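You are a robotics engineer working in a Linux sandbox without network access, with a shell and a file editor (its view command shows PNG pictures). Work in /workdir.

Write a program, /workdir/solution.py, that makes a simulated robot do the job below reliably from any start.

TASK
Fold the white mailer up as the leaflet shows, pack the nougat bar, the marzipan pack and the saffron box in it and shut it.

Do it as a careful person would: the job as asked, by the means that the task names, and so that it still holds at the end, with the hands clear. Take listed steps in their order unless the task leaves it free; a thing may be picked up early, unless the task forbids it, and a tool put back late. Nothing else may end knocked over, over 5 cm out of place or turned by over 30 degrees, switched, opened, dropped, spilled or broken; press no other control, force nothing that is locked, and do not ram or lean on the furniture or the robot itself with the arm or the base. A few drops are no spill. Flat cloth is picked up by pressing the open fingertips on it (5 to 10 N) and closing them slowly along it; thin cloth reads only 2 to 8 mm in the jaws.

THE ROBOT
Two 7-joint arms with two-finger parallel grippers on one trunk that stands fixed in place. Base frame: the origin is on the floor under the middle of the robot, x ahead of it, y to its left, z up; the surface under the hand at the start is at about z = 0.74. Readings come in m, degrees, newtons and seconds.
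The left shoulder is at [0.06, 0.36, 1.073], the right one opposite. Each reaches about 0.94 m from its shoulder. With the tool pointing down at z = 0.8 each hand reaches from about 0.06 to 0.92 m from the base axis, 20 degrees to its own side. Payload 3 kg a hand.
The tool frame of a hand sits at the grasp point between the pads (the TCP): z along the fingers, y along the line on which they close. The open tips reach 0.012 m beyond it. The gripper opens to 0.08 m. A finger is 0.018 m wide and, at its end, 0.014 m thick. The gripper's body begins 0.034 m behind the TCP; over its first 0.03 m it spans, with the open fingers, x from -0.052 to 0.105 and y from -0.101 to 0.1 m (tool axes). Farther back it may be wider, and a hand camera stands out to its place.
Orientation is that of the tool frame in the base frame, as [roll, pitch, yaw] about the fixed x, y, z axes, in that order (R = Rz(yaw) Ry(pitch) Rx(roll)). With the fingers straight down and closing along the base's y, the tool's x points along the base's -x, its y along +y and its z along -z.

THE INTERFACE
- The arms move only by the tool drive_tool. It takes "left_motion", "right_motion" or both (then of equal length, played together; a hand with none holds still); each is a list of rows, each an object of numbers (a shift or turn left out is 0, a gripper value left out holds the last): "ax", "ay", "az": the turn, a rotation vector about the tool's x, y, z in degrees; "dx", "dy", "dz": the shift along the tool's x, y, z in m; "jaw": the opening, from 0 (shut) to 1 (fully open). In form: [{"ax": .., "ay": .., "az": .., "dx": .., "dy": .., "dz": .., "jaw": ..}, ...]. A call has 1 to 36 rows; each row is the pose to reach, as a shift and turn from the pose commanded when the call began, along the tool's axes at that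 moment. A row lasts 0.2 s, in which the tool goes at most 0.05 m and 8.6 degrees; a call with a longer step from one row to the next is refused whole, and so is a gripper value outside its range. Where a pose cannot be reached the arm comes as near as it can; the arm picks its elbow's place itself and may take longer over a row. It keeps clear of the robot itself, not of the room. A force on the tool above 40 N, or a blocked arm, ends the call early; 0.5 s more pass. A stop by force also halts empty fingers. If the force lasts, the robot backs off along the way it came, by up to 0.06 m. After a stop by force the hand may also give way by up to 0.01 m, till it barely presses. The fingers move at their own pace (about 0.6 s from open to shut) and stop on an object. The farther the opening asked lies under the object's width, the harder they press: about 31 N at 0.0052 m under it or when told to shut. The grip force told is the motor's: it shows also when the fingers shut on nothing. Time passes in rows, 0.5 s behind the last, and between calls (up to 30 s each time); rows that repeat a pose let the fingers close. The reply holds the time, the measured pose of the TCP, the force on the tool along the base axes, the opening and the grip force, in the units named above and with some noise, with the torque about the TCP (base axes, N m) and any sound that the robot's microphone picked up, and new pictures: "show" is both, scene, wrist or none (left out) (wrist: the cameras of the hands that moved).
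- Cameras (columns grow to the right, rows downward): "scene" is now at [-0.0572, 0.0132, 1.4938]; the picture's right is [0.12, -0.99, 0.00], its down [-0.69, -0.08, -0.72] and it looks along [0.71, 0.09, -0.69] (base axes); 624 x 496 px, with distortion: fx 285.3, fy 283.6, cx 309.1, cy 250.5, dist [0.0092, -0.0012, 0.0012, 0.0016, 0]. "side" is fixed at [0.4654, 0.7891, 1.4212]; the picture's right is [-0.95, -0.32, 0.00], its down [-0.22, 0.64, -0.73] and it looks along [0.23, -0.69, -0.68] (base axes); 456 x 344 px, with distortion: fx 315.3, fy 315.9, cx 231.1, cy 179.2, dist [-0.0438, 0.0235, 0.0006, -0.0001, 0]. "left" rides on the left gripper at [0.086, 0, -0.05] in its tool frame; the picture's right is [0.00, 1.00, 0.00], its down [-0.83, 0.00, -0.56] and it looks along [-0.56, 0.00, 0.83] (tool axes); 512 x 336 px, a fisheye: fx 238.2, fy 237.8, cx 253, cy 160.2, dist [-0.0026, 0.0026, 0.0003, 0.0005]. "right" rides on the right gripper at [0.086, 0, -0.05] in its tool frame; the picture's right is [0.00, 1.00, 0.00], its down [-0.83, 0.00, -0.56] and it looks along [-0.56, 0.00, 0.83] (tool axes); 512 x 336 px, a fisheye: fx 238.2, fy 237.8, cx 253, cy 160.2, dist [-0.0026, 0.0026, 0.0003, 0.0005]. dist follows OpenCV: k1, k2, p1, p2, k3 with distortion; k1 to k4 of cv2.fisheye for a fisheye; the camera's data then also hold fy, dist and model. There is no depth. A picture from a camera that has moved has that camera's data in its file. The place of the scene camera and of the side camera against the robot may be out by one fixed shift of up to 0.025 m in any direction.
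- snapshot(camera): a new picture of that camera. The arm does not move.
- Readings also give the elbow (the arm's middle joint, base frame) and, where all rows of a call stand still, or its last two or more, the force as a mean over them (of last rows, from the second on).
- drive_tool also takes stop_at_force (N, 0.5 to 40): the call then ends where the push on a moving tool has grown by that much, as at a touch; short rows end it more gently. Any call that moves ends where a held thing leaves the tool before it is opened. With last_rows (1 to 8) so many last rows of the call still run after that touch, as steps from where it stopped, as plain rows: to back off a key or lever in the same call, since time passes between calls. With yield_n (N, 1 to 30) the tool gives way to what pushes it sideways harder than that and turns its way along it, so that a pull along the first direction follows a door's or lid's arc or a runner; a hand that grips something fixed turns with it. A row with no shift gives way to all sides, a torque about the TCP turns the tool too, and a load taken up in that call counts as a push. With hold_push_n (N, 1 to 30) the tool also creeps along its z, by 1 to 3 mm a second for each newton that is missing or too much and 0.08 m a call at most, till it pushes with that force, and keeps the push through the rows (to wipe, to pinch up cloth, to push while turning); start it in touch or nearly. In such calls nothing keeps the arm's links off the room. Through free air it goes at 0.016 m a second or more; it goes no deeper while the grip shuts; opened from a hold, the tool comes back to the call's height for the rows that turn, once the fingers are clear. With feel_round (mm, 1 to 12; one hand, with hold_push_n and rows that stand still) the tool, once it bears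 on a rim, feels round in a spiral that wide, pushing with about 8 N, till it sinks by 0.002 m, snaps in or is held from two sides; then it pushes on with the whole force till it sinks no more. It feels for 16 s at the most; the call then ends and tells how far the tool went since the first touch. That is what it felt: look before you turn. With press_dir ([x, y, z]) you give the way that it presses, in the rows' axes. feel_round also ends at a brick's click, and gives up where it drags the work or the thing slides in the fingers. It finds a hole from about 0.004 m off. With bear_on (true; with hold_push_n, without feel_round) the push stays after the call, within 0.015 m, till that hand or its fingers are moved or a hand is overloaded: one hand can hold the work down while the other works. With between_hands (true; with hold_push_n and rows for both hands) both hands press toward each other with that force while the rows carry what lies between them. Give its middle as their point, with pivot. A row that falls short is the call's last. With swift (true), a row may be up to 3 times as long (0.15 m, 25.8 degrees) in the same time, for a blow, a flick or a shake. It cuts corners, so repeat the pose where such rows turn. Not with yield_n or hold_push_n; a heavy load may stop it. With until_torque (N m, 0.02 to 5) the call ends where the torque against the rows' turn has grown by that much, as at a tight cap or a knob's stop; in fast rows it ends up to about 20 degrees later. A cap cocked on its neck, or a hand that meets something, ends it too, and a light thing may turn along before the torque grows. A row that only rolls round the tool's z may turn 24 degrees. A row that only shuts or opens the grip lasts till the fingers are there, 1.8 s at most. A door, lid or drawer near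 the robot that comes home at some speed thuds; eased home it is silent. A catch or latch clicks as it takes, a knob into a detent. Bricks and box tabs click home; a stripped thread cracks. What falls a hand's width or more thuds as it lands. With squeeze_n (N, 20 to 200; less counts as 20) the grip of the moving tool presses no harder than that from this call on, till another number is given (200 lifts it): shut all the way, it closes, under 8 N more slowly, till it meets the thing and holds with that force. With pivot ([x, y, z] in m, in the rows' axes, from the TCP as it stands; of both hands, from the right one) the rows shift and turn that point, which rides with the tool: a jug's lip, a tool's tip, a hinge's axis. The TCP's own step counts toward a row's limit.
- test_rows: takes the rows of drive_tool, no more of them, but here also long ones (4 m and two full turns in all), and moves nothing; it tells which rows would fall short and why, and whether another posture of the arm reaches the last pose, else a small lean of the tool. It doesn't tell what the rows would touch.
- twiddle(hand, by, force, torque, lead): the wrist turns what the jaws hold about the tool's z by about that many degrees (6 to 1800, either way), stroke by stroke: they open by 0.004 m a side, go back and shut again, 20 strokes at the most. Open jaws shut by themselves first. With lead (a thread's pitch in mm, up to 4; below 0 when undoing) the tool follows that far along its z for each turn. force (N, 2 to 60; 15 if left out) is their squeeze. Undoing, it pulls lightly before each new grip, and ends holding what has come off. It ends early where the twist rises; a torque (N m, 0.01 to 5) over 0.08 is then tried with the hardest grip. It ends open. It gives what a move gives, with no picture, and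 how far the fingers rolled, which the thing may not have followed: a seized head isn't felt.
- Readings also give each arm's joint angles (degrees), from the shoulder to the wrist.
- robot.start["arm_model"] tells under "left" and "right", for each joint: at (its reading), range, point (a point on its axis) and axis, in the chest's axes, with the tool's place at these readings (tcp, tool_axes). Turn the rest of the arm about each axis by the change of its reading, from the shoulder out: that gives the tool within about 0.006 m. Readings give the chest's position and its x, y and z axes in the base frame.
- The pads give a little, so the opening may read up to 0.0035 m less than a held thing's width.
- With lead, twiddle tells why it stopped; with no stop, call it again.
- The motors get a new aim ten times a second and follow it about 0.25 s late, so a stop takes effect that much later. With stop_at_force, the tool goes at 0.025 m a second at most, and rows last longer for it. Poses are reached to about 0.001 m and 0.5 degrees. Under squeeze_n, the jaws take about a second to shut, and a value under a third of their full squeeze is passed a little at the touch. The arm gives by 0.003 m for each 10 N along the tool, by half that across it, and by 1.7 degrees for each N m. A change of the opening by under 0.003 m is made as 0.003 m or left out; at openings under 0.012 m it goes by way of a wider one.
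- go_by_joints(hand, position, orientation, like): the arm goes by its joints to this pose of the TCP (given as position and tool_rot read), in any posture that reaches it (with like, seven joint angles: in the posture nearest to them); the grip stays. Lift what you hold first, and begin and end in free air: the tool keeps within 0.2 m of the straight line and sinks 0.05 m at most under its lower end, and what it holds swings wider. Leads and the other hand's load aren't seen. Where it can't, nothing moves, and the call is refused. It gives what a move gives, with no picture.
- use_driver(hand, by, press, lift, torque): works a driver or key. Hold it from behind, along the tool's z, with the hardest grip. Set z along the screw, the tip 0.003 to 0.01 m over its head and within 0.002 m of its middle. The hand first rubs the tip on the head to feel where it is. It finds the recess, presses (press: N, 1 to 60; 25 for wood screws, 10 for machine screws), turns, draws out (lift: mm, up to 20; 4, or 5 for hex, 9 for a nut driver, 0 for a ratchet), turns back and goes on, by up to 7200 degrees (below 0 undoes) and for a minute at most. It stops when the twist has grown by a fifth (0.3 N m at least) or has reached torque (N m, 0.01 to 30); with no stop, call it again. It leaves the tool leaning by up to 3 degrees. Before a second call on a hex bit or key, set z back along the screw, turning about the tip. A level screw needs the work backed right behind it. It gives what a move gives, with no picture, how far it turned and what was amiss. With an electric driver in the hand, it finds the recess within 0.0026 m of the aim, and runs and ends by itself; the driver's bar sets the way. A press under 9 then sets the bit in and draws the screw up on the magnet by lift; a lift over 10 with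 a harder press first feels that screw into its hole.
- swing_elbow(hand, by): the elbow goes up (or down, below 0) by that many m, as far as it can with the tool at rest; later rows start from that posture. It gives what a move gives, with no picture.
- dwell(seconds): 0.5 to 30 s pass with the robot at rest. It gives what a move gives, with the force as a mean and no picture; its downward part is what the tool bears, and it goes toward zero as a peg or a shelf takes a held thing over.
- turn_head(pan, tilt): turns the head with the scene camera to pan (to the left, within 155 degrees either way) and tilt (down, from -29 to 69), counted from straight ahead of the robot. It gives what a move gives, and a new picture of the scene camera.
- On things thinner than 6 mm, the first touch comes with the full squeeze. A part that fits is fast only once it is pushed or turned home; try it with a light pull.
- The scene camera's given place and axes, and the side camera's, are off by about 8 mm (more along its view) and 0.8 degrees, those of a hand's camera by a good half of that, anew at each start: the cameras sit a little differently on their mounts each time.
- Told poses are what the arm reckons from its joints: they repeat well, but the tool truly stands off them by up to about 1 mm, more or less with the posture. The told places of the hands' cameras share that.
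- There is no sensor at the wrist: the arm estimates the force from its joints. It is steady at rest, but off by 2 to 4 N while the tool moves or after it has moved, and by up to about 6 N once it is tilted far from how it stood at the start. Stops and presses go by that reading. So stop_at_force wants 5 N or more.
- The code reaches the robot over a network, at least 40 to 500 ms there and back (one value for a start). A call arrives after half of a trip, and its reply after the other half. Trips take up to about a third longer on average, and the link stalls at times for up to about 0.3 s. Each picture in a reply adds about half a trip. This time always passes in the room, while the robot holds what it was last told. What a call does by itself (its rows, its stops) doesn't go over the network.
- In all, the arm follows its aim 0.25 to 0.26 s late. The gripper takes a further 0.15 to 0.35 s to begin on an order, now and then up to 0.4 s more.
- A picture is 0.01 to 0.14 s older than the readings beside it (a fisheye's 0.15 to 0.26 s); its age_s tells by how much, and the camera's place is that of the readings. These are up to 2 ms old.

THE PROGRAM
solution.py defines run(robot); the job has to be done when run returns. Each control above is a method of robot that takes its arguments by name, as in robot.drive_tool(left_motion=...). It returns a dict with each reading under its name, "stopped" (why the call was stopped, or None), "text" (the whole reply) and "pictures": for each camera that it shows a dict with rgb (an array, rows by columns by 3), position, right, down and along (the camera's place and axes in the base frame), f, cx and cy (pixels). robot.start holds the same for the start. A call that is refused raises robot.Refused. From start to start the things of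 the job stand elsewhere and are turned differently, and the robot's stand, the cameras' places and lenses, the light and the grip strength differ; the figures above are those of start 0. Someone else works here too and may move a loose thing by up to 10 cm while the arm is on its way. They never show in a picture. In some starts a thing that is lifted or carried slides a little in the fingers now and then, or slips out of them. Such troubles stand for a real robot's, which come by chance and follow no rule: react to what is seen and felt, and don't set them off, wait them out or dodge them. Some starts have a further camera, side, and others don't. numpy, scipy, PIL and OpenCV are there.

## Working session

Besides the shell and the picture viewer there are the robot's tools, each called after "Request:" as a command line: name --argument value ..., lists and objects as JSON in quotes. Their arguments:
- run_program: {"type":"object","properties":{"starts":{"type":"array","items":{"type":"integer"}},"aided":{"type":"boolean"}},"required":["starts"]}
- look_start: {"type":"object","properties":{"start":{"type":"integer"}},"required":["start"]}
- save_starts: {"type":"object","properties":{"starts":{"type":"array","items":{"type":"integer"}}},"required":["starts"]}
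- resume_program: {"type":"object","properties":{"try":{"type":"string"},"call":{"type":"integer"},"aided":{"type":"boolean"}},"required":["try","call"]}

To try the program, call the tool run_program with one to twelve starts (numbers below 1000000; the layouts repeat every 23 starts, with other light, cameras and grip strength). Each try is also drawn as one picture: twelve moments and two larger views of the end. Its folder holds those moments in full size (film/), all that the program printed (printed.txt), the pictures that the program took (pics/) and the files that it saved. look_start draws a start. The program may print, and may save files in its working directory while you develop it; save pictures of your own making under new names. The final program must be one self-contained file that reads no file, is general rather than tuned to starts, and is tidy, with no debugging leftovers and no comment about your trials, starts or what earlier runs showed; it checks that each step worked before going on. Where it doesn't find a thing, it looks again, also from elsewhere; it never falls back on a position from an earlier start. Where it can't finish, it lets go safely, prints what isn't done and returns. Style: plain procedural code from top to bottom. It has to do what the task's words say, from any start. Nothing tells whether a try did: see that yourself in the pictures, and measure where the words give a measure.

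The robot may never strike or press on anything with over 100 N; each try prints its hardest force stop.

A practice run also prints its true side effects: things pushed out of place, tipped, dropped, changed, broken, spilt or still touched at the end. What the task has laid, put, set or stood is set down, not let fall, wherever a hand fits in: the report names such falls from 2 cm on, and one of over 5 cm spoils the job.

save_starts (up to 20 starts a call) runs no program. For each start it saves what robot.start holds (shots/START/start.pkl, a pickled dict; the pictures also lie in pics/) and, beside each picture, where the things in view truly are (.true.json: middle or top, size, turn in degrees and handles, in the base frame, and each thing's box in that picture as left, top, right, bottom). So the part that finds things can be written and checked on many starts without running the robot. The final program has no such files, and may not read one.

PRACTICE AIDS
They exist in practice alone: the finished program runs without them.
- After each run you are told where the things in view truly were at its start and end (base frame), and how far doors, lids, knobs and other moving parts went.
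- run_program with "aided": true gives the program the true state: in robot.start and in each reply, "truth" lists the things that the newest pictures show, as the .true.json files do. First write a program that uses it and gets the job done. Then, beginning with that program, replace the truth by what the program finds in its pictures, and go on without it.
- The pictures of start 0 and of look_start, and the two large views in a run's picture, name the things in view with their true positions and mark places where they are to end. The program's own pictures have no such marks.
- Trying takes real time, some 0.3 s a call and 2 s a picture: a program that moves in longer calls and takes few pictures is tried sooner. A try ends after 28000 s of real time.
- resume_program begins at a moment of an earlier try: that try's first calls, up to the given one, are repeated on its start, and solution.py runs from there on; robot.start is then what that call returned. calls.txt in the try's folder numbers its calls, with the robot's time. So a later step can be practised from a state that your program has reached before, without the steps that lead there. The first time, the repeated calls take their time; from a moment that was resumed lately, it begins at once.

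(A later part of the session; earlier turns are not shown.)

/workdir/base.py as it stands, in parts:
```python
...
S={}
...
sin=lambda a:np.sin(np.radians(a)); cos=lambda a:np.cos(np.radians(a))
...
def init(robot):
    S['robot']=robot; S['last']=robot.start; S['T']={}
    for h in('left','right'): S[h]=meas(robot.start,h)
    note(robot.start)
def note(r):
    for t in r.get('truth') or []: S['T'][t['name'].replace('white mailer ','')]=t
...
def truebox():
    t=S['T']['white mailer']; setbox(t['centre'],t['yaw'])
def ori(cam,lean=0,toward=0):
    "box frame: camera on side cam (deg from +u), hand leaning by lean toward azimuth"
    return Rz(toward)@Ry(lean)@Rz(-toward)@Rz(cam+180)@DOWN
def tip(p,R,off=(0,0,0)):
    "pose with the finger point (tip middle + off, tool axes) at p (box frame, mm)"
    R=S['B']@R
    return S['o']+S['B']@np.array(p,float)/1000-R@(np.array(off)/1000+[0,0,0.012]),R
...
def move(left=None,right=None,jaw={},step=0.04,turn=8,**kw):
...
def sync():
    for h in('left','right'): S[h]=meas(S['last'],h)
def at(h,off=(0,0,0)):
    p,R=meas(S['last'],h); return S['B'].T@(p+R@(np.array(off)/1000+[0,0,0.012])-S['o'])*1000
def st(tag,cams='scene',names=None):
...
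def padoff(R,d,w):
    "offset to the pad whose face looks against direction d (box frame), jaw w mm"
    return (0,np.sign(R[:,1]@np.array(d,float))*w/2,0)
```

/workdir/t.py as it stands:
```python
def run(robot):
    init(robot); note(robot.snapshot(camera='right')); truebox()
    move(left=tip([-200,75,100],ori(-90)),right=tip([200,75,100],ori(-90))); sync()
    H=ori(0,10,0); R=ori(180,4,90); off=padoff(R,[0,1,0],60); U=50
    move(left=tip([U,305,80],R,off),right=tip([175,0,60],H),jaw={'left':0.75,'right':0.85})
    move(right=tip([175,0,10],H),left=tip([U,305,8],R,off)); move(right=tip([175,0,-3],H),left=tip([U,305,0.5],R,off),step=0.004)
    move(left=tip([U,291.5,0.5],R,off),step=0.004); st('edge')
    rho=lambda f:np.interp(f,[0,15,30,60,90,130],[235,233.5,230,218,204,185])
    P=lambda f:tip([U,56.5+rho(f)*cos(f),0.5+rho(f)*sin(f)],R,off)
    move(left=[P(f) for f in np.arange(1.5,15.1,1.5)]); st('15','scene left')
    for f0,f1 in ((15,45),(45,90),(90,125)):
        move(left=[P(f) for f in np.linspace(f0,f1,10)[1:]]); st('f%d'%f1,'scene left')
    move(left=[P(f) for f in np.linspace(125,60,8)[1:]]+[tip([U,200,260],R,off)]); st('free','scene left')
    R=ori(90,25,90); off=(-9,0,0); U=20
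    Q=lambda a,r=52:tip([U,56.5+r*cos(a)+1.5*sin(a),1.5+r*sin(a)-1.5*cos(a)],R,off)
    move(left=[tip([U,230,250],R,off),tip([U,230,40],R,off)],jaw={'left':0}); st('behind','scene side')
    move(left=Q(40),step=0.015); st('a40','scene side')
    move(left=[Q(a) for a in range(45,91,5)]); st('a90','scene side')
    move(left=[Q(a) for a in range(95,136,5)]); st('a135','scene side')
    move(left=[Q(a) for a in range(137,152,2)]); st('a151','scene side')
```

Request:
resume_program --try "014_start2" --call 6 --aided true

```text
start 2: the program ran to its end; ended at 45 s after 37 calls; force stops 0; side effects: parcel right inner is still touched; picture: runs/020_start2/film.png
truly, at the start (base frame, m): white mailer middle [0.589, 0.194, 0.741], turned -89.0 degrees; nougat bar middle [0.673, -0.262, 0.754], turned -85.0 degrees; white mailer inside top [0.593, 0.194, 0.743], turned -89.0 degrees; marzipan pack middle [0.588, -0.269, 0.755], turned -85.0 degrees; saffron box middle [0.503, -0.277, 0.754], turned -85.0 degrees; goods tray middle [0.588, -0.269, 0.746], turned -85.0 degrees; white mailer front wall middle [0.5, 0.192, 0.741], turned to 0.0 degrees (shut 90.0, open 0.0); white mailer right outer wall middle [0.592, 0.062, 0.741], turned to -0.0 degrees (shut 90.0, open 0.0); white mailer right front ear middle [0.503, 0.072, 0.741], turned to -0.0 degrees (shut 90.0, open 0.0); white mailer back wall middle [0.68, 0.196, 0.741], turned to -0.0 degrees (shut 90.0, open 0.0); white mailer right wall top middle [0.593, 0.026, 0.741], turned to 0.0 degrees (shut 90.0, open 0.0); white mailer right back ear middle [0.681, 0.076, 0.741], turned to 0.0 degrees (shut 90.0, open 0.0); white mailer left outer wall middle [0.587, 0.326, 0.741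], turned to -0.0 degrees (shut 90.0, open 0.0); white mailer left front ear middle [0.498, 0.313, 0.741], turned to -0.0 degrees (shut 90.0, open 0.0); white mailer right inner wall middle [0.594, -0.011, 0.741], turned to 0.0 degrees (shut 90.0, open 0.0); white mailer left back ear middle [0.676, 0.316, 0.741], turned to 0.0 degrees (shut 90.0, open 0.0)
truly, at the end (base frame, m): white mailer middle [0.454, 0.193, 0.742], turned -89.0 degrees; nougat bar middle [0.673, -0.262, 0.754], turned -85.0 degrees; white mailer inside top [0.458, 0.193, 0.743], turned -89.0 degrees; marzipan pack middle [0.588, -0.269, 0.755], turned -85.0 degrees; saffron box middle [0.503, -0.277, 0.754], turned -85.0 degrees; white mailer right wall top middle [0.458, 0.024, 0.741], turned to -0.2 degrees (shut 90.0, open 0.0); white mailer right inner wall middle [0.459, -0.012, 0.741], turned to 0.3 degrees (shut 90.0, open 0.0); white mailer right outer wall middle [0.457, 0.061, 0.742], turned to -0.0 degrees (shut 90.0, open 0.0); white mailer back wall middle [0.544, 0.195, 0.742], turned to -0.1 degrees (shut 90.0, open 0.0); white mailer right front ear middle [0.368, 0.071, 0.742], turned to 0.0 degrees (shut 90.0, open 0.0); white mailer right back ear middle [0.545, 0.075, 0.742], turned to -0.0 degrees (shut 90.0, open 0.0); white mailer front wall middle [0.364, 0.191, 0.742], turned to -0.0 degrees (shut 90.0, open 0.0); white mailer lid middle [0.632, 0.197, 0.742], turned to 0.3 degrees (shut 90.0, open 0.0); white mailer left back ear middle [0.54, 0.315, 0.742], turned to 0.0 degrees (shut 90.0, open 0.0); white mailer left outer wall middle [0.451, 0.325, 0.742], turned to 0.0 degrees (shut 90.0, open 0.0); white mailer right lid wing middle [0.635, 0.085, 0.742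], turned to -0.1 degrees (shut 90.0, open 0.0)
truly, parts that move: white mailer front wall turns from 90 (shut) to 0 (open) degrees: 0 at the start, 0 to 0 on the way, -0 at the end; white mailer right outer wall turns from 90 (shut) to 0 (open) degrees: -0 at the start, -0.1 to -0 on the way, -0 at the end; white mailer right front ear turns from 90 (shut) to 0 (open) degrees: -0 at the start, -0 to -0 on the way, 0 at the end; white mailer back wall turns from 90 (shut) to 0 (open) degrees: -0 at the start, -0.1 to 7.3 on the way, -0.1 at the end; white mailer right wall top turns from 90 (shut) to 0 (open) degrees: 0 at the start, -0.2 to 0 on the way, -0.2 at the end; white mailer right back ear turns from 90 (shut) to 0 (open) degrees: 0 at the start, 0 to 0 on the way, -0 at the end; white mailer left outer wall turns from 90 (shut) to 0 (open) degrees: -0 at the start, -0 to -0 on the way, 0 at the end; white mailer left front ear turns from 90 (shut) to 0 (open) degrees: -0 at the start, -0 to -0 on the way, 0 at the end
   off right 0.0071
edge l[ 49 264   3] F[0 6 0] r[174   0   4] F[ 4 -3 17] box[-1  0  2] y-89 t0 | BW=-0 L=0
15 l[ 48 255  64] F[-3  7 -2] r[174   0   4] F[ 2 -3 17] box[-1  0  2] y-89 t0 | BW=7 L=9 TF=4
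f45 l[ 49 186 160] F[-1  0 -1] r[174   0   4] F[ 1 -2 16] box[-1  0  2] y-89 t0 | BW=-0 L=0
f90 l[ 50  27 206] F[-2  1 -1] r[174   0   4] F[ 2 -2 16] box[-1  0  2] y-89 t0 | BW=-0 L=0
f125 l[ 50 -80 155] F[1 0 0] r[174   0   4] F[ 2 -2 16] box[-1  0  2] y-89 t0 | BW=-0 L=0
free l[ 49 171 262] F[-2 -1 -1] r[174   0   4] F[ 2 -3 17] box[-1  0  2] y-89 t0 | BW=-0 L=0
behind l[ 20 239  36] F[-2 -2  0] r[174   0   4] F[ 2 -3 18] box[-1  0  2] y-89 t0 | BW=-0 L=0
a40 l[ 20 106  30] F[-2  0 -1] r[174   0   4] F[ 2 -3 17] box[-1  0  2] y-89 t0 | BW=-0 L=0
a90 l[20 67 50] F[-1  1 -1] r[174   0   4] F[ 2 -2 16] box[-1  0  2] y-89 t0 | BW=-0 L=0
a135 l[20 30 35] F[-1  0 -1] r[174   0   4] F[ 2 -3 16] box[-1  0  2] y-89 t0 | BW=-0 L=0
a151 l[21 21 23] F[-1  0  0] r[174   0   4] F[ 2 -3 16] box[-1  0  2] y-89 t0 | BW=-0 L=0
```

```bash
cd /workdir && ls runs/020_start2/pics | grep png | head -12; cat mont.py; python3 -c "
import cv2,glob
f=sorted(glob.glob('runs/020_start2/pics/*left.png'))[1]; print(f)
im=cv2.imread(f)[::-1,::-1]
cv2.imwrite('m.png',cv2.resize(im,None,fx=2,fy=2,interpolation=cv2.INTER_CUBIC))"
```

```text
010_right.png
017_scene.png
019_scene.png
020_left.png
022_scene.png
023_left.png
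025_scene.png
026_left.png
028_scene.png
029_left.png
031_scene.png
032_left.png
import sys,cv2,numpy as np
# mont.py out cols scale rot files...
out,cols,sc,rot=sys.argv[1],int(sys.argv[2]),float(sys.argv[3]),int(sys.argv[4])
ims=[]
for f in sys.argv[5:]:
    i=cv2.imread(f)
    if rot and ('left' in f.split('/')[-1] or 'right' in f.split('/')[-1]): i=i[::-1,::-1]
    i=cv2.resize(i,None,fx=sc,fy=sc,interpolation=cv2.INTER_CUBIC if sc>1 else cv2.INTER_AREA)
    cv2.putText(i,f.split('/')[-1][:-4],(4,14),0,0.5,(0,255,255),1)
    ims.append(i)
h=max(i.shape[0] for i in ims); w=max(i.shape[1] for i in ims)
rows=(len(ims)+cols-1)//cols
M=np.zeros((rows*h,cols*w,3),np.uint8)
for k,i in enumerate(ims): M[k//cols*h:k//cols*h+i.shape[0],k%cols*w:k%cols*w+i.shape[1]]=i
cv2.imwrite(out,M)
runs/020_start2/pics/023_left.png
```

View /workdir/m.png

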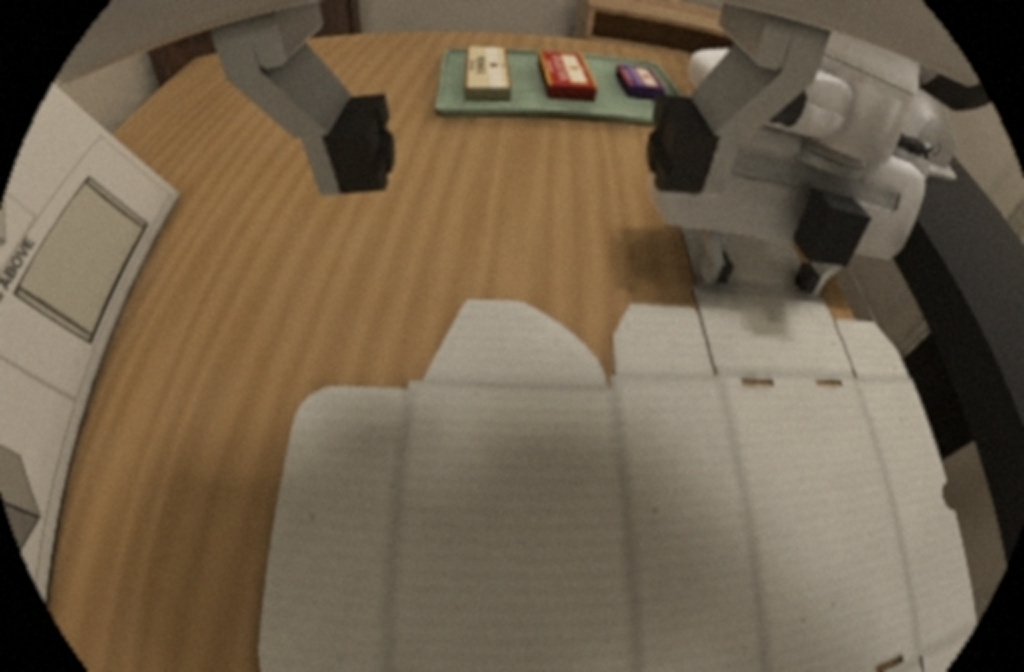

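```bash
cd /workdir && python3 -c "
import cv2,glob
im=cv2.imread('runs/020_start2/pics/020_left.png')[::-1,::-1][20:180,80:430]
cv2.imwrite('m.png',cv2.resize(im,None,fx=3,fy=3,interpolation=cv2.INTER_CUBIC))"
```

```text
(no output)
```

View /workdir/m.png

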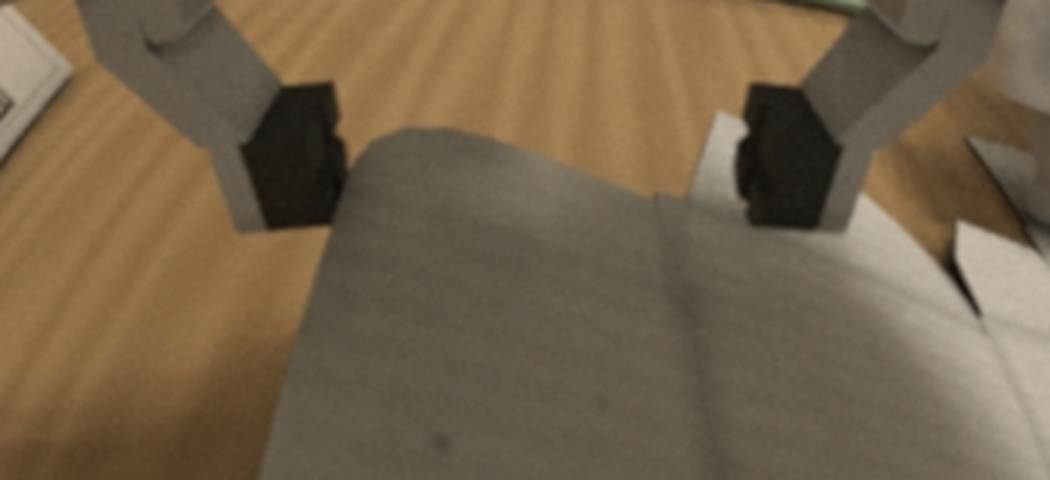

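```bash
cd /workdir && python3 - <<'E'
s=open('t.py').read()
s=s.replace("R=ori(180,4,90); off=padoff(R,[0,1,0],60)","R=ori(180,2,90); off=padoff(R,[0,1,0],78)").replace("'left':0.75","'left':0.975")
s=s.replace("tip([U,305,0.5],R,off),step","tip([U,305,-1.5],R,off),step").replace("tip([U,291.5,0.5],R,off),step=0.004); st('edge')","tip([U,291.5,-1.5],R,off),step=0.004); print(at('left',off))")
s=s.replace("""    move(left=[P(f) for f in np.arange(1.5,15.1,1.5)]); st('15','scene left')
    for f0,f1 in ((15,45),(45,90),(90,125)):
""","""    move(left=[P(f) for f in (1,3,6,10,15,20,25,30,35,40,45,50,55,60)]); st('60','scene left')
    if S['T']['back wall']['now']<10: return
    for f0,f1 in ((60,90),(90,125)):
""")
open('t.py','w').write(s)
E
cat base.py t.py > solution.py
```

```text
(no output)
```

Request:
resume_program --try "014_start2" --call 6 --aided true

```text
start 2: the program ran to its end; ended at 23 s after 9 calls; force stops 0; side effects: parcel right inner is still touched; picture: runs/021_start2/film.png
truly, at the start (base frame, m): white mailer middle [0.589, 0.194, 0.741], turned -89.0 degrees; nougat bar middle [0.673, -0.262, 0.754], turned -85.0 degrees; white mailer inside top [0.593, 0.194, 0.743], turned -89.0 degrees; marzipan pack middle [0.588, -0.269, 0.755], turned -85.0 degrees; saffron box middle [0.503, -0.277, 0.754], turned -85.0 degrees; goods tray middle [0.588, -0.269, 0.746], turned -85.0 degrees; white mailer front wall middle [0.5, 0.192, 0.741], turned to 0.0 degrees (shut 90.0, open 0.0); white mailer right outer wall middle [0.592, 0.062, 0.741], turned to -0.0 degrees (shut 90.0, open 0.0); white mailer right front ear middle [0.503, 0.072, 0.741], turned to -0.0 degrees (shut 90.0, open 0.0); white mailer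 back wall middle [0.68, 0.196, 0.741], turned to -0.0 degrees (shut 90.0, open 0.0); white mailer right wall top middle [0.593, 0.026, 0.741], turned to 0.0 degrees (shut 90.0, open 0.0); white mailer right back ear middle [0.681, 0.076, 0.741], turned to 0.0 degrees (shut 90.0, open 0.0); white mailer left outer wall middle [0.587, 0.326, 0.741], turned to -0.0 degrees (shut 90.0, open 0.0); white mailer left front ear middle [0.498, 0.313, 0.741], turned to -0.0 degrees (shut 90.0, open 0.0); white mailer right inner wall middle [0.594, -0.011, 0.741], turned to 0.0 degrees (shut 90.0, open 0.0); white mailer left back ear middle [0.676, 0.316, 0.741], turned to 0.0 degrees (shut 90.0, open 0.0)
truly, at the end (base frame, m): white mailer middle [0.453, 0.193, 0.742], turned -89.0 degrees; nougat bar middle [0.673, -0.262, 0.754], turned -85.0 degrees; white mailer inside top [0.457, 0.193, 0.744], turned -89.0 degrees; marzipan pack middle [0.588, -0.269, 0.755], turned -85.0 degrees; saffron box middle [0.503, -0.277, 0.754], turned -85.0 degrees; white mailer right wall top middle [0.457, 0.024, 0.741], turned to 0.3 degrees (shut 90.0, open 0.0); white mailer right inner wall middle [0.458, -0.012, 0.741], turned to 0.3 degrees (shut 90.0, open 0.0); white mailer right outer wall middle [0.457, 0.061, 0.742], turned to -0.5 degrees (shut 90.0, open 0.0); white mailer right back ear middle [0.545, 0.075, 0.742], turned to 0.1 degrees (shut 90.0, open 0.0); white mailer right front ear middle [0.368, 0.071, 0.742], turned to 0.3 degrees (shut 90.0, open 0.0); white mailer right lid wing middle [0.634, 0.085, 0.743], turned to -0.1 degrees (shut 90.0, open 0.0); white mailer front wall middle [0.364, 0.191, 0.742], turned to -0.1 degrees (shut 90.0, open 0.0); white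 mailer back wall middle [0.544, 0.195, 0.742], turned to -0.5 degrees (shut 90.0, open 0.0); white mailer lid middle [0.632, 0.197, 0.743], turned to 2.4 degrees (shut 90.0, open 0.0); white mailer tuck flap middle [0.716, 0.199, 0.747], turned to 1.0 degrees (shut 90.0, open 0.0); white mailer left lid wing middle [0.629, 0.309, 0.743], turned to -0.0 degrees (shut 90.0, open 0.0)
truly, parts that move: white mailer front wall turns from 90 (shut) to 0 (open) degrees: 0 at the start, -0.1 to 0 on the way, -0.1 at the end; white mailer right outer wall turns from 90 (shut) to 0 (open) degrees: -0 at the start, -0.5 to -0 on the way, -0.5 at the end; white mailer right front ear turns from 90 (shut) to 0 (open) degrees: -0 at the start, -0 to 0.3 on the way, 0.3 at the end; white mailer back wall turns from 90 (shut) to 0 (open) degrees: -0 at the start, -0.5 to -0 on the way, -0.5 at the end; white mailer right wall top turns from 90 (shut) to 0 (open) degrees: 0 at the start, -0.1 to 0.3 on the way, 0.3 at the end; white mailer right back ear turns from 90 (shut) to 0 (open) degrees: 0 at the start, 0 to 0.1 on the way, 0.1 at the end; white mailer left outer wall turns from 90 (shut) to 0 (open) degrees: -0 at the start, -0 to -0 on the way, 0 at the end; white mailer left front ear turns from 90 (shut) to 0 (open) degrees: -0 at the start, -0 to -0 on the way, 0 at the end
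   off right 0.0071
[ 48.1068 294.0231   0.9483]
60 l[ 50 127 190] F[-2  0 -1] r[175   0   4] F[ 4 -3 18] box[-1 -1  2] y-89 t0 | BW=-0 L=2
```

```bash
cd /workdir && cat >> base.py <<'E'
def curl(h,hinge,az,r,cam,top=30,push=2.5,w=78):
    "hinge: point (u,v); az: outward azimuth of the panel; r: its length"
    d=np.array([cos(az),sin(az),0]); H=np.array([hinge[0],hinge[1],0.]); Z=np.array([0,0,1.])
    def P(a,rr,z=-1.0):
        R=ori(cam,2.5-a,az)
        return tip(H+rr*(d*cos(a)+Z*sin(a))+z*(Z*cos(a)-d*sin(a))+Z*1.5*(1-cos(a))+d*1.5*sin(a),R,padoff(R,d,w))
    move(**{h:[P(0,r+10,40),P(0,r+10,8)]},jaw={h:w/80})
    move(**{h:[P(0,r+10),P(0,r-push)]},step=0.004)
    move(**{h:[P(a,r-push-a/30,-1+min(a,6)/6) for a in np.linspace(0,top,11)[1:]]})
    return P
E
python3 - <<'E'
s=open('t.py').read()
a=s.index("    move(right=tip([175,0,10],H)"); b=s.index("    rho=")
s=s[:a]+"""    move(right=tip([175,0,10],H)); move(right=tip([175,0,-3],H),step=0.004)
    C=curl('left',(U,233),90,61,180); st('curl','scene left')
    move(left=[C(a,58,0) for a in (24,18,12)]+[C(6,68,0),C(0,68,1)]); st('rest','left')
    move(left=tip([U,290.5,0.5],R,off),step=0.004); st('edge','left')
"""+s[b:]
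s=s.replace("[235,233.5,230,218,204,185]","[234,233,229,218,204,185]")
open('t.py','w').write(s)
E
cat base.py t.py > solution.py
```

```text
(no output)
```

Request:
resume_program --try "014_start2" --call 6 --aided true

```text
start 2: the program ran to its end; ended at 30 s after 17 calls; force stops 0; side effects: parcel right inner is still touched; picture: runs/022_start2/film.png
truly, at the start (base frame, m): white mailer middle [0.589, 0.194, 0.741], turned -89.0 degrees; nougat bar middle [0.673, -0.262, 0.754], turned -85.0 degrees; white mailer inside top [0.593, 0.194, 0.743], turned -89.0 degrees; marzipan pack middle [0.588, -0.269, 0.755], turned -85.0 degrees; saffron box middle [0.503, -0.277, 0.754], turned -85.0 degrees; goods tray middle [0.588, -0.269, 0.746], turned -85.0 degrees; white mailer front wall middle [0.5, 0.192, 0.741], turned to 0.0 degrees (shut 90.0, open 0.0); white mailer right outer wall middle [0.592, 0.062, 0.741], turned to -0.0 degrees (shut 90.0, open 0.0); white mailer right front ear middle [0.503, 0.072, 0.741], turned to -0.0 degrees (shut 90.0, open 0.0); white mailer back wall middle [0.68, 0.196, 0.741], turned to -0.0 degrees (shut 90.0, open 0.0); white mailer right wall top middle [0.593, 0.026, 0.741], turned to 0.0 degrees (shut 90.0, open 0.0); white mailer right back ear middle [0.681, 0.076, 0.741], turned to 0.0 degrees (shut 90.0, open 0.0); white mailer left outer wall middle [0.587, 0.326, 0.741], turned to -0.0 degrees (shut 90.0, open 0.0); white mailer left front ear middle [0.498, 0.313, 0.741], turned to -0.0 degrees (shut 90.0, open 0.0); white mailer right inner wall middle [0.594, -0.011, 0.741], turned to 0.0 degrees (shut 90.0, open 0.0); white mailer left back ear middle [0.676,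 0.316, 0.741], turned to 0.0 degrees (shut 90.0, open 0.0)
truly, at the end (base frame, m): white mailer middle [0.454, 0.193, 0.743], turned -89.0 degrees; nougat bar middle [0.673, -0.262, 0.754], turned -85.0 degrees; white mailer inside top [0.458, 0.193, 0.744], turned -89.0 degrees; marzipan pack middle [0.588, -0.269, 0.755], turned -85.0 degrees; saffron box middle [0.503, -0.277, 0.754], turned -85.0 degrees; white mailer right wall top middle [0.458, 0.024, 0.742], turned to 0.4 degrees (shut 90.0, open 0.0); white mailer right inner wall middle [0.459, -0.012, 0.741], turned to 0.7 degrees (shut 90.0, open 0.0); white mailer right outer wall middle [0.457, 0.061, 0.742], turned to -1.1 degrees (shut 90.0, open 0.0); white mailer right back ear middle [0.545, 0.075, 0.742], turned to 0.0 degrees (shut 90.0, open 0.0); white mailer right front ear middle [0.368, 0.071, 0.743], turned to 0.4 degrees (shut 90.0, open 0.0); white mailer right lid wing middle [0.634, 0.085, 0.748], turned to 0.0 degrees (shut 90.0, open 0.0); white mailer back wall middle [0.544, 0.195, 0.742], turned to -1.1 degrees (shut 90.0, open 0.0); white mailer front wall middle [0.364, 0.191, 0.743], turned to -0.0 degrees (shut 90.0, open 0.0); white mailer lid middle [0.632, 0.197, 0.748], turned to 7.6 degrees (shut 90.0, open 0.0); white mailer tuck flap middle [0.716, 0.199, 0.758], turned to 0.5 degrees (shut 90.0, open 0.0); white mailer left lid wing middle [0.629, 0.309, 0.748], turned to -0.0 degrees (shut 90.0, open 0.0)
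truly, parts that move: white mailer front wall turns from 90 (shut) to 0 (open) degrees: 0 at the start, 0 to 0 on the way, -0 at the end; white mailer right outer wall turns from 90 (shut) to 0 (open) degrees: -0 at the start, -1.1 to -0 on the way, -1.1 at the end; white mailer right front ear turns from 90 (shut) to 0 (open) degrees: -0 at the start, -0 to 0.4 on the way, 0.4 at the end; white mailer back wall turns from 90 (shut) to 0 (open) degrees: -0 at the start, -1.1 to 0.1 on the way, -1.1 at the end; white mailer right wall top turns from 90 (shut) to 0 (open) degrees: 0 at the start, -0.2 to 0.4 on the way, 0.4 at the end; white mailer right back ear turns from 90 (shut) to 0 (open) degrees: 0 at the start, 0 to 0 on the way, 0 at the end; white mailer left outer wall turns from 90 (shut) to 0 (open) degrees: -0 at the start, -0 to -0 on the way, 0 at the end; white mailer left front ear turns from 90 (shut) to 0 (open) degrees: -0 at the start, -0 to -0 on the way, 0 at the end
   off right 0.0071
   off left 0.0133
curl l[ 48 249  24] F[-5 -6 22] r[175   1   4] F[ 2 -3 15] box[0 0 2] y-89 t0 | BW=-0 L=-0
rest l[ 49 263   3] F[0 0 0] r[175   1   4] F[ 3 -5 18] box[-1  1  2] y-89 t0 | BW=-0 L=0
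edge l[ 47 255   4] F[-1  3 -1] r[175   1   4] F[ 2 -3 16] box[-1  0  2] y-89 t0 | BW=0 L=0
60 l[ 50 128 191] F[ 0 -1 -2] r[175   1   4] F[ 2 -4 17] box[-1  0  3] y-89 t0 | BW=-1 L=8
```

```bash
cd /workdir && sed -i 's/def curl(h,hinge,az,r,cam,top=30,push=2.5,w=78):/def curl(h,hinge,az,r,cam,top=30,push=2.5):\n    w=r-17/; s/R=ori(cam,2.5-a,az)/R=ori(cam,3-a,az)/' base.py && python3 - <<'E'
s=open('t.py').read()
s=s.replace("C(0,68,1)]); st","C(0,68,1)]); move(left=tip([U,303,1],R,off),jaw={'left':0.975}); st")
open('t.py','w').write(s)
E
cat base.py t.py > solution.py
```

```text
(no output)
```

Request:
resume_program --try "014_start2" --call 6 --aided true

```text
start 2: the program ran to its end; ended at 30 s after 18 calls; force stops 0; side effects: parcel right inner is still touched; picture: runs/023_start2/film.png
truly, at the start (base frame, m): white mailer middle [0.589, 0.194, 0.741], turned -89.0 degrees; nougat bar middle [0.673, -0.262, 0.754], turned -85.0 degrees; white mailer inside top [0.593, 0.194, 0.743], turned -89.0 degrees; marzipan pack middle [0.588, -0.269, 0.755], turned -85.0 degrees; saffron box middle [0.503, -0.277, 0.754], turned -85.0 degrees; goods tray middle [0.588, -0.269, 0.746], turned -85.0 degrees; white mailer front wall middle [0.5, 0.192, 0.741], turned to 0.0 degrees (shut 90.0, open 0.0); white mailer right outer wall middle [0.592, 0.062, 0.741], turned to -0.0 degrees (shut 90.0, open 0.0); white mailer right front ear middle [0.503, 0.072, 0.741], turned to -0.0 degrees (shut 90.0, open 0.0); white mailer back wall middle [0.68, 0.196, 0.741], turned to -0.0 degrees (shut 90.0, open 0.0); white mailer right wall top middle [0.593, 0.026, 0.741], turned to 0.0 degrees (shut 90.0, open 0.0); white mailer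 right back ear middle [0.681, 0.076, 0.741], turned to 0.0 degrees (shut 90.0, open 0.0); white mailer left outer wall middle [0.587, 0.326, 0.741], turned to -0.0 degrees (shut 90.0, open 0.0); white mailer left front ear middle [0.498, 0.313, 0.741], turned to -0.0 degrees (shut 90.0, open 0.0); white mailer right inner wall middle [0.594, -0.011, 0.741], turned to 0.0 degrees (shut 90.0, open 0.0); white mailer left back ear middle [0.676, 0.316, 0.741], turned to 0.0 degrees (shut 90.0, open 0.0)
truly, at the end (base frame, m): white mailer middle [0.453, 0.193, 0.742], turned -89.0 degrees; nougat bar middle [0.673, -0.262, 0.754], turned -85.0 degrees; white mailer inside top [0.457, 0.193, 0.744], turned -89.0 degrees; marzipan pack middle [0.588, -0.269, 0.755], turned -85.0 degrees; saffron box middle [0.503, -0.277, 0.754], turned -85.0 degrees; white mailer right wall top middle [0.457, 0.024, 0.741], turned to 0.2 degrees (shut 90.0, open 0.0); white mailer right inner wall middle [0.458, -0.012, 0.741], turned to 0.5 degrees (shut 90.0, open 0.0); white mailer right outer wall middle [0.456, 0.061, 0.742], turned to -0.7 degrees (shut 90.0, open 0.0); white mailer right front ear middle [0.367, 0.07, 0.742], turned to 0.2 degrees (shut 90.0, open 0.0); white mailer right back ear middle [0.545, 0.075, 0.742], turned to -0.0 degrees (shut 90.0, open 0.0); white mailer right lid wing middle [0.634, 0.086, 0.744], turned to -0.1 degrees (shut 90.0, open 0.0); white mailer front wall middle [0.363, 0.19, 0.742], turned to -0.0 degrees (shut 90.0, open 0.0); white mailer back wall middle [0.543, 0.195, 0.742], turned to -0.7 degrees (shut 90.0, open 0.0); white mailer lid middle [0.631, 0.197, 0.744], turned to 3.4 degrees (shut 90.0, open 0.0); white mailer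 tuck flap middle [0.716, 0.2, 0.748], turned to 0.1 degrees (shut 90.0, open 0.0); white mailer left lid wing middle [0.628, 0.309, 0.744], turned to -0.0 degrees (shut 90.0, open 0.0)
truly, parts that move: white mailer front wall turns from 90 (shut) to 0 (open) degrees: 0 at the start, 0 to 0 on the way, -0 at the end; white mailer right outer wall turns from 90 (shut) to 0 (open) degrees: -0 at the start, -0.7 to -0 on the way, -0.7 at the end; white mailer right front ear turns from 90 (shut) to 0 (open) degrees: -0 at the start, -0 to 0.2 on the way, 0.2 at the end; white mailer back wall turns from 90 (shut) to 0 (open) degrees: -0 at the start, -0.7 to 0.1 on the way, -0.7 at the end; white mailer right wall top turns from 90 (shut) to 0 (open) degrees: 0 at the start, -0.2 to 0.2 on the way, 0.2 at the end; white mailer right back ear turns from 90 (shut) to 0 (open) degrees: 0 at the start, 0 to 0 on the way, -0 at the end; white mailer left outer wall turns from 90 (shut) to 0 (open) degrees: -0 at the start, -0 to -0 on the way, 0 at the end; white mailer left front ear turns from 90 (shut) to 0 (open) degrees: -0 at the start, -0 to -0 on the way, 0 at the end
   off right 0.0072
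curl l[ 49 265  20] F[0 3 2] r[174   0   4] F[ 3 -3 17] box[0 0 2] y-89 t0 | BW=-0 L=0
rest l[ 49 265   3] F[-1  1 -2] r[174   0   4] F[ 1 -3 17] box[-1 -1  2] y-89 t0 | BW=-0 L=0
edge l[ 49 254   3] F[-1  4 -2] r[174   0   4] F[ 1 -3 17] box[-1 -1  2] y-89 t0 | BW=0 L=0
60 l[ 49 127 190] F[-1  1 -1] r[174   0   4] F[ 1 -2 16] box[-1 -1  2] y-89 t0 | BW=-1 L=3
```

```bash
cd /workdir && cat > t.py <<'E'
def run(robot):
    init(robot); note(robot.snapshot(camera='right')); truebox()
    move(left=tip([-200,75,100],ori(-90)),right=tip([200,75,100],ori(-90))); sync()
    H=ori(0,10,0); R=ori(180,2.5,90); off=padoff(R,[0,1,0],60); U=50
    move(left=tip([U,305,80],R,off),right=tip([175,0,60],H),jaw={'left':0.75,'right':0.85})
    move(right=tip([175,0,10],H),left=tip([U,305,8],R,off)); move(right=tip([175,0,-3],H),left=tip([U,305,-1.5],R,off),step=0.004)
    P=lambda f,r=168,z=0.5:tip([U,123.5+r*cos(f),z+r*sin(f)],R,off)
    def show(f):
        note(robot.snapshot(camera='left')); T=S['T']; a=np.cumsum([T[n]['now'] for n in('back wall','lid','tuck flap')]); L=np.array([67,109.5,61])
        e=np.array([56.5+L@cos(a),1.8+L@sin(a)]); d=at('left',off)[1:]-e
        print(f,np.diff(a,prepend=0),'radial %.1f normal %.1f'%(d@[cos(a[2]),sin(a[2])],d@[-sin(a[2]),cos(a[2])]),np.round(S['B'].T@S['last']['left_ft_force'],1))
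    move(left=P(0,168,-1.5),step=0.004); show(0)
    for f in (1,3,6,9,12,14,16,18,20,23,26,30):
        move(left=P(f),step=0.004); show(f)
E
cat base.py t.py > solution.py
```

```text
(no output)
```

Request:
resume_program --try "014_start2" --call 6 --aided true

```text
start 2: the program ran to its end; ended at 31 s after 31 calls; force stops 0; side effects: parcel flap is still touched; parcel right inner is still touched; picture: runs/024_start2/film.png
truly, at the start (base frame, m): white mailer middle [0.589, 0.194, 0.741], turned -89.0 degrees; nougat bar middle [0.673, -0.262, 0.754], turned -85.0 degrees; white mailer inside top [0.593, 0.194, 0.743], turned -89.0 degrees; marzipan pack middle [0.588, -0.269, 0.755], turned -85.0 degrees; saffron box middle [0.503, -0.277, 0.754], turned -85.0 degrees; goods tray middle [0.588, -0.269, 0.746], turned -85.0 degrees; white mailer front wall middle [0.5, 0.192, 0.741], turned to 0.0 degrees (shut 90.0, open 0.0); white mailer right outer wall middle [0.592, 0.062, 0.741], turned to -0.0 degrees (shut 90.0, open 0.0); white mailer right front ear middle [0.503, 0.072, 0.741], turned to -0.0 degrees (shut 90.0, open 0.0); white mailer back wall middle [0.68, 0.196, 0.741], turned to -0.0 degrees (shut 90.0, open 0.0); white mailer right wall top middle [0.593, 0.026, 0.741], turned to 0.0 degrees (shut 90.0, open 0.0); white mailer right back ear middle [0.681, 0.076, 0.741], turned to 0.0 degrees (shut 90.0, open 0.0); white mailer left outer wall middle [0.587, 0.326, 0.741], turned to -0.0 degrees (shut 90.0, open 0.0); white mailer left front ear middle [0.498, 0.313, 0.741], turned to -0.0 degrees (shut 90.0, open 0.0); white mailer right inner wall middle [0.594, -0.011, 0.741], turned to 0.0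 degrees (shut 90.0, open 0.0); white mailer left back ear middle [0.676, 0.316, 0.741], turned to 0.0 degrees (shut 90.0, open 0.0)
truly, at the end (base frame, m): white mailer middle [0.453, 0.193, 0.742], turned -88.0 degrees; nougat bar middle [0.673, -0.262, 0.754], turned -85.0 degrees; white mailer inside top [0.457, 0.193, 0.743], turned -88.0 degrees; marzipan pack middle [0.588, -0.269, 0.755], turned -85.0 degrees; saffron box middle [0.503, -0.277, 0.754], turned -85.0 degrees; white mailer right wall top middle [0.457, 0.024, 0.741], turned to -0.3 degrees (shut 90.0, open 0.0); white mailer right inner wall middle [0.458, -0.012, 0.741], turned to 0.3 degrees (shut 90.0, open 0.0); white mailer right outer wall middle [0.456, 0.061, 0.742], turned to 0.3 degrees (shut 90.0, open 0.0); white mailer tuck flap middle [0.701, 0.199, 0.812], turned to 8.3 degrees (shut 90.0, open 0.0); white mailer right back ear middle [0.544, 0.075, 0.746], turned to 0.0 degrees (shut 90.0, open 0.0); white mailer right front ear middle [0.367, 0.07, 0.742], turned to 0.4 degrees (shut 90.0, open 0.0); white mailer lid middle [0.626, 0.197, 0.774], turned to 15.0 degrees (shut 90.0, open 0.0); white mailer right lid wing middle [0.629, 0.085, 0.773], turned to 0.0 degrees (shut 90.0, open 0.0); white mailer back wall middle [0.542, 0.195, 0.747], turned to 8.6 degrees (shut 90.0, open 0.0); white mailer left lid wing middle [0.623, 0.309, 0.774], turned to 0.0 degrees (shut 90.0, open 0.0); white mailer front wall middle [0.363, 0.19, 0.742], turned to 0.0 degrees (shut 90.0, open 0.0)
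truly, parts that move: white mailer front wall turns from 90 (shut) to 0 (open) degrees: 0 at the start, 0 to 0 on the way, 0 at the end; white mailer right outer wall turns from 90 (shut) to 0 (open) degrees: -0 at the start, -0 to 0.3 on the way, 0.3 at the end; white mailer right front ear turns from 90 (shut) to 0 (open) degrees: -0 at the start, -0 to 0.4 on the way, 0.4 at the end; white mailer back wall turns from 90 (shut) to 0 (open) degrees: -0 at the start, -0 to 8.6 on the way, 8.6 at the end; white mailer right wall top turns from 90 (shut) to 0 (open) degrees: 0 at the start, -0.3 to 0 on the way, -0.3 at the end; white mailer right back ear turns from 90 (shut) to 0 (open) degrees: 0 at the start, 0 to 0 on the way, 0 at the end; white mailer left outer wall turns from 90 (shut) to 0 (open) degrees: -0 at the start, -0 to -0 on the way, 0 at the end; white mailer left front ear turns from 90 (shut) to 0 (open) degrees: -0 at the start, -0 to -0 on the way, 0 at the end
   off right 0.0071
0 [-0.  0.  0.] radial 0.4 normal -0.8 [-1.9  5.   3.5]
1 [0.2 0.4 0.1] radial -0.6 normal -0.6 [-0.2  3.6 -2.4]
3 [1.1 1.3 0.1] radial -0.7 normal -0.6 [-2.5  6.5 -2.5]
6 [2.3 2.4 0.1] radial -0.8 normal -0.6 [-2.3  3.3 -2.9]
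9 [3.5 3.7 0.7] radial -0.9 normal -0.6 [ 1.2  4.8 -1.6]
12 [4.6 4.8 1.2] radial -1.1 normal -0.8 [-2.9  2.9 -2.3]
14 [5.3 5.8 1.7] radial -1.2 normal -0.3 [-0.9  5.6  0.2]
16 [5.8 6.9 2.3] radial -1.2 normal -0.5 [-2.3  4.4 -1.7]
18 [6.3 7.8 2.9] radial -1.4 normal -0.2 [-3.1  5.6 -2.2]
20 [6.8 9.  3.5] radial -1.5 normal -0.3 [-1.2  5.6 -0.3]
23 [ 7.4 10.8  4.7] radial -1.6 normal -0.3 [-1.8  8.6  0.2]
26 [ 7.9 12.5  5.9] radial -1.7 normal 0.2 [-2.1  8.7  0. ]
30 [ 8.6 15.   8.3] radial -1.8 normal 0.2 [-2.5  8.6  0.4]
```

```bash
cd /workdir
cat > t.py <<'E'
def run(robot):
    init(robot); note(robot.snapshot(camera='right')); truebox()
    move(left=tip([-200,75,100],ori(-90)),right=tip([200,75,100],ori(-90))); sync()
    H=ori(0,10,0); R=ori(180,2.5,90); off=padoff(R,[0,1,0],60); U=50
    move(left=tip([U,305,80],R,off),right=tip([175,0,60],H),jaw={'left':0.75,'right':0.85})
    move(right=tip([175,0,10],H),left=tip([U,305,8],R,off)); move(right=tip([175,0,-3],H),left=tip([U,305,-1.5],R,off),step=0.004)
    P=lambda f,r=167.5,z=0.5:tip([U,123.5+r*cos(f),z+r*sin(f)],ori(180,2.5-max(0,f-10)/2,90),off)
    move(left=[P(0,167.5,-1.5)]+[P(f) for f in range(2,39,2)],step=0.004); st('pass1','left')
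    move(left=[P(38,190),P(20,195),P(5,185),P(0,182,0)]); st('rest','left')
    rho=lambda f:np.interp(f,[0,15,30,60,90,130],[234,232,228,217,204,185])
    P=lambda f:tip([U,56.5+rho(f)*cos(f),rho(f)*sin(f)],R,off)
    move(left=[P(0)]+[P(f) for f in range(3,46,3)],step=0.007); st('45','left')
    if S['T']['back wall']['now']<10: return
    for f0,f1 in ((45,90),(90,125)):
        move(left=[P(f) for f in np.linspace(f0,f1,10)[1:]]); st('f%d'%f1,'scene left')
    move(left=[P(f) for f in np.linspace(125,60,8)[1:]]+[tip([U,200,260],R,off)]); st('free','scene left')
    R=ori(90,25,90); off=(-9,0,0); U=20
    Q=lambda a,r=52:tip([U,56.5+r*cos(a)+1.5*sin(a),1.5+r*sin(a)-1.5*cos(a)],R,off)
    move(left=[tip([U,230,250],R,off),tip([U,230,40],R,off)],jaw={'left':0}); st('behind','scene side')
    move(left=Q(40),step=0.015); st('a40','scene side')
    move(left=[Q(a) for a in range(45,91,5)]); st('a90','scene side')
    move(left=[Q(a) for a in range(95,136,5)]); st('a135','scene side')
    move(left=[Q(a) for a in range(137,152,2)]); st('a151','scene side')
E
cat base.py t.py > solution.py
```

```text
(no output)
```

Request:
resume_program --try "014_start2" --call 6 --aided true

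```text
start 2: the program ran to its end; ended at 38 s after 12 calls; force stops 0; side effects: parcel right inner is still touched; picture: runs/025_start2/film.png
truly, at the start (base frame, m): white mailer middle [0.589, 0.194, 0.741], turned -89.0 degrees; nougat bar middle [0.673, -0.262, 0.754], turned -85.0 degrees; white mailer inside top [0.593, 0.194, 0.743], turned -89.0 degrees; marzipan pack middle [0.588, -0.269, 0.755], turned -85.0 degrees; saffron box middle [0.503, -0.277, 0.754], turned -85.0 degrees; goods tray middle [0.588, -0.269, 0.746], turned -85.0 degrees; white mailer front wall middle [0.5, 0.192, 0.741], turned to 0.0 degrees (shut 90.0, open 0.0); white mailer right outer wall middle [0.592, 0.062, 0.741], turned to -0.0 degrees (shut 90.0, open 0.0); white mailer right front ear middle [0.503, 0.072, 0.741], turned to -0.0 degrees (shut 90.0, open 0.0); white mailer back wall middle [0.68, 0.196, 0.741], turned to -0.0 degrees (shut 90.0, open 0.0); white mailer right wall top middle [0.593, 0.026, 0.741], turned to 0.0 degrees (shut 90.0, open 0.0); white mailer right back ear middle [0.681, 0.076, 0.741], turned to 0.0 degrees (shut 90.0, open 0.0); white mailer left outer wall middle [0.587, 0.326, 0.741], turned to -0.0 degrees (shut 90.0, open 0.0); white mailer left front ear middle [0.498, 0.313, 0.741], turned to -0.0 degrees (shut 90.0, open 0.0); white mailer right inner wall middle [0.594, -0.011, 0.741], turned to 0.0 degrees (shut 90.0, open 0.0); white mailer left back ear middle [0.676, 0.316, 0.741], turned to 0.0 degrees (shut 90.0, open 0.0)
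truly, at the end (base frame, m): white mailer middle [0.452, 0.193, 0.743], turned -88.0 degrees; nougat bar middle [0.673, -0.262, 0.754], turned -85.0 degrees; white mailer inside top [0.456, 0.193, 0.744], turned -88.0 degrees; marzipan pack middle [0.588, -0.269, 0.755], turned -85.0 degrees; saffron box middle [0.503, -0.277, 0.754], turned -85.0 degrees; white mailer right wall top middle [0.457, 0.024, 0.742], turned to 0.5 degrees (shut 90.0, open 0.0); white mailer right inner wall middle [0.458, -0.012, 0.741], turned to 0.7 degrees (shut 90.0, open 0.0); white mailer right outer wall middle [0.456, 0.061, 0.742], turned to -1.1 degrees (shut 90.0, open 0.0); white mailer right front ear middle [0.367, 0.07, 0.743], turned to 0.3 degrees (shut 90.0, open 0.0); white mailer right back ear middle [0.544, 0.075, 0.742], turned to -0.0 degrees (shut 90.0, open 0.0); white mailer lid middle [0.63, 0.198, 0.745], turned to 4.8 degrees (shut 90.0, open 0.0); white mailer right lid wing middle [0.634, 0.086, 0.745], turned to -0.0 degrees (shut 90.0, open 0.0); white mailer tuck flap middle [0.715, 0.201, 0.751], turned to 0.5 degrees (shut 90.0, open 0.0); white mailer front wall middle [0.362, 0.19, 0.743], turned to -0.0 degrees (shut 90.0, open 0.0); white mailer back wall middle [0.542, 0.195, 0.742], turned to -1.2 degrees (shut 90.0, open 0.0); white mailer left lid wing middle [0.627, 0.31, 0.745], turned to -0.0 degrees (shut 90.0, open 0.0)
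truly, parts that move: white mailer front wall turns from 90 (shut) to 0 (open) degrees: 0 at the start, 0 to 0 on the way, -0 at the end; white mailer right outer wall turns from 90 (shut) to 0 (open) degrees: -0 at the start, -1.2 to 0.3 on the way, -1.1 at the end; white mailer right front ear turns from 90 (shut) to 0 (open) degrees: -0 at the start, -0 to 0.3 on the way, 0.3 at the end; white mailer back wall turns from 90 (shut) to 0 (open) degrees: -0 at the start, -1.3 to 8.4 on the way, -1.2 at the end; white mailer right wall top turns from 90 (shut) to 0 (open) degrees: 0 at the start, -0.2 to 0.5 on the way, 0.5 at the end; white mailer right back ear turns from 90 (shut) to 0 (open) degrees: 0 at the start, 0 to 0 on the way, -0 at the end; white mailer left outer wall turns from 90 (shut) to 0 (open) degrees: -0 at the start, -0 to -0 on the way, 0 at the end; white mailer left front ear turns from 90 (shut) to 0 (open) degrees: -0 at the start, -0 to -0 on the way, 0 at the end
   off right 0.0071
   off left 0.0063
pass1 l[ 49 227  98] F[ 0  2 -2] r[174   0   4] F[ 2 -4 17] box[-1 -2  3] y-88 t0 | BW=-1 L=4
rest l[ 48 276   2] F[1 2 1] r[174   0   4] F[ 2 -4 17] box[-1 -2  3] y-88 t0 | BW=-1 L=1
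45 l[ 49 184 158] F[-1  0  0] r[174   0   4] F[ 2 -3 16] box[-1 -2  3] y-88 t0 | BW=-1 L=5
```

```bash
cd /workdir && python3 - <<'E'
s=open('base.py').read()
a=s.index('def curl('); s=s[:a]+'''def edge(hinge,az,r,cam,w=48,follow=0.4):
    "pose maker: pad at the free edge of a panel (hinge point, outward azimuth, length)"
    d=np.array([cos(az),sin(az),0]); H=np.array([hinge[0],hinge[1],1.5]); Z=np.array([0,0,1.])
    def P(a,push,z=-1.5):
        R=ori(cam,3.2-follow*a,az)
        return tip(H+(r-push)*(d*cos(a)+Z*sin(a))+z*(Z*cos(a)-d*sin(a)),R,padoff(R,d,w))
    return P
def pair(L,R,top=36,push=3,w=48,show=None):
    move(left=[L(0,-10,60),L(0,-10,7)],right=[R(0,-10,60),R(0,-10,7)],jaw={'left':w/80,'right':w/80})
    move(left=[L(0,-10,-2.8),L(0,push,-2.8)],right=[R(0,-10,-2.8),R(0,push,-2.8)],step=0.004)
    if show: st('push',show)
    for A in (np.arange(2,13,2),np.arange(15,top+1,3)):
        move(left=[L(a,push+a/30) for a in A],right=[R(a,push+a/30) for a in A])
        if show: st('a%d'%A[-1],show)
    move(left=[L(top,-12),L(top,-12,40)],right=[R(top,-12),R(top,-12,40)])
'''
open('base.py','w').write(s)
E
cat > t.py <<'E'
def run(robot):
    init(robot); note(robot.snapshot(camera='right')); truebox()
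    move(left=tip([-200,75,100],ori(-90)),right=tip([200,75,100],ori(-90))); sync()
    move(left=tip([-100,260,100],ori(180)),right=tip([150,-100,100],ori(0)))
    pair(edge((35,233),90,61,180),edge((35,-56.5),-90,67,0),show='left right'); st('rest','left right')
    move(left=tip([-150,150,130],ori(180)),right=tip([220,-100,130],ori(0)))
    move(left=tip([-220,0,100],ori(-90)),right=tip([220,0,100],ori(-90)))
    pair(edge((-172,0),180,64,-90),edge((172,0),0,64,-90),show='left right'); st('rest','left right')
E
cat base.py t.py > solution.py
```

```text
(no output)
```

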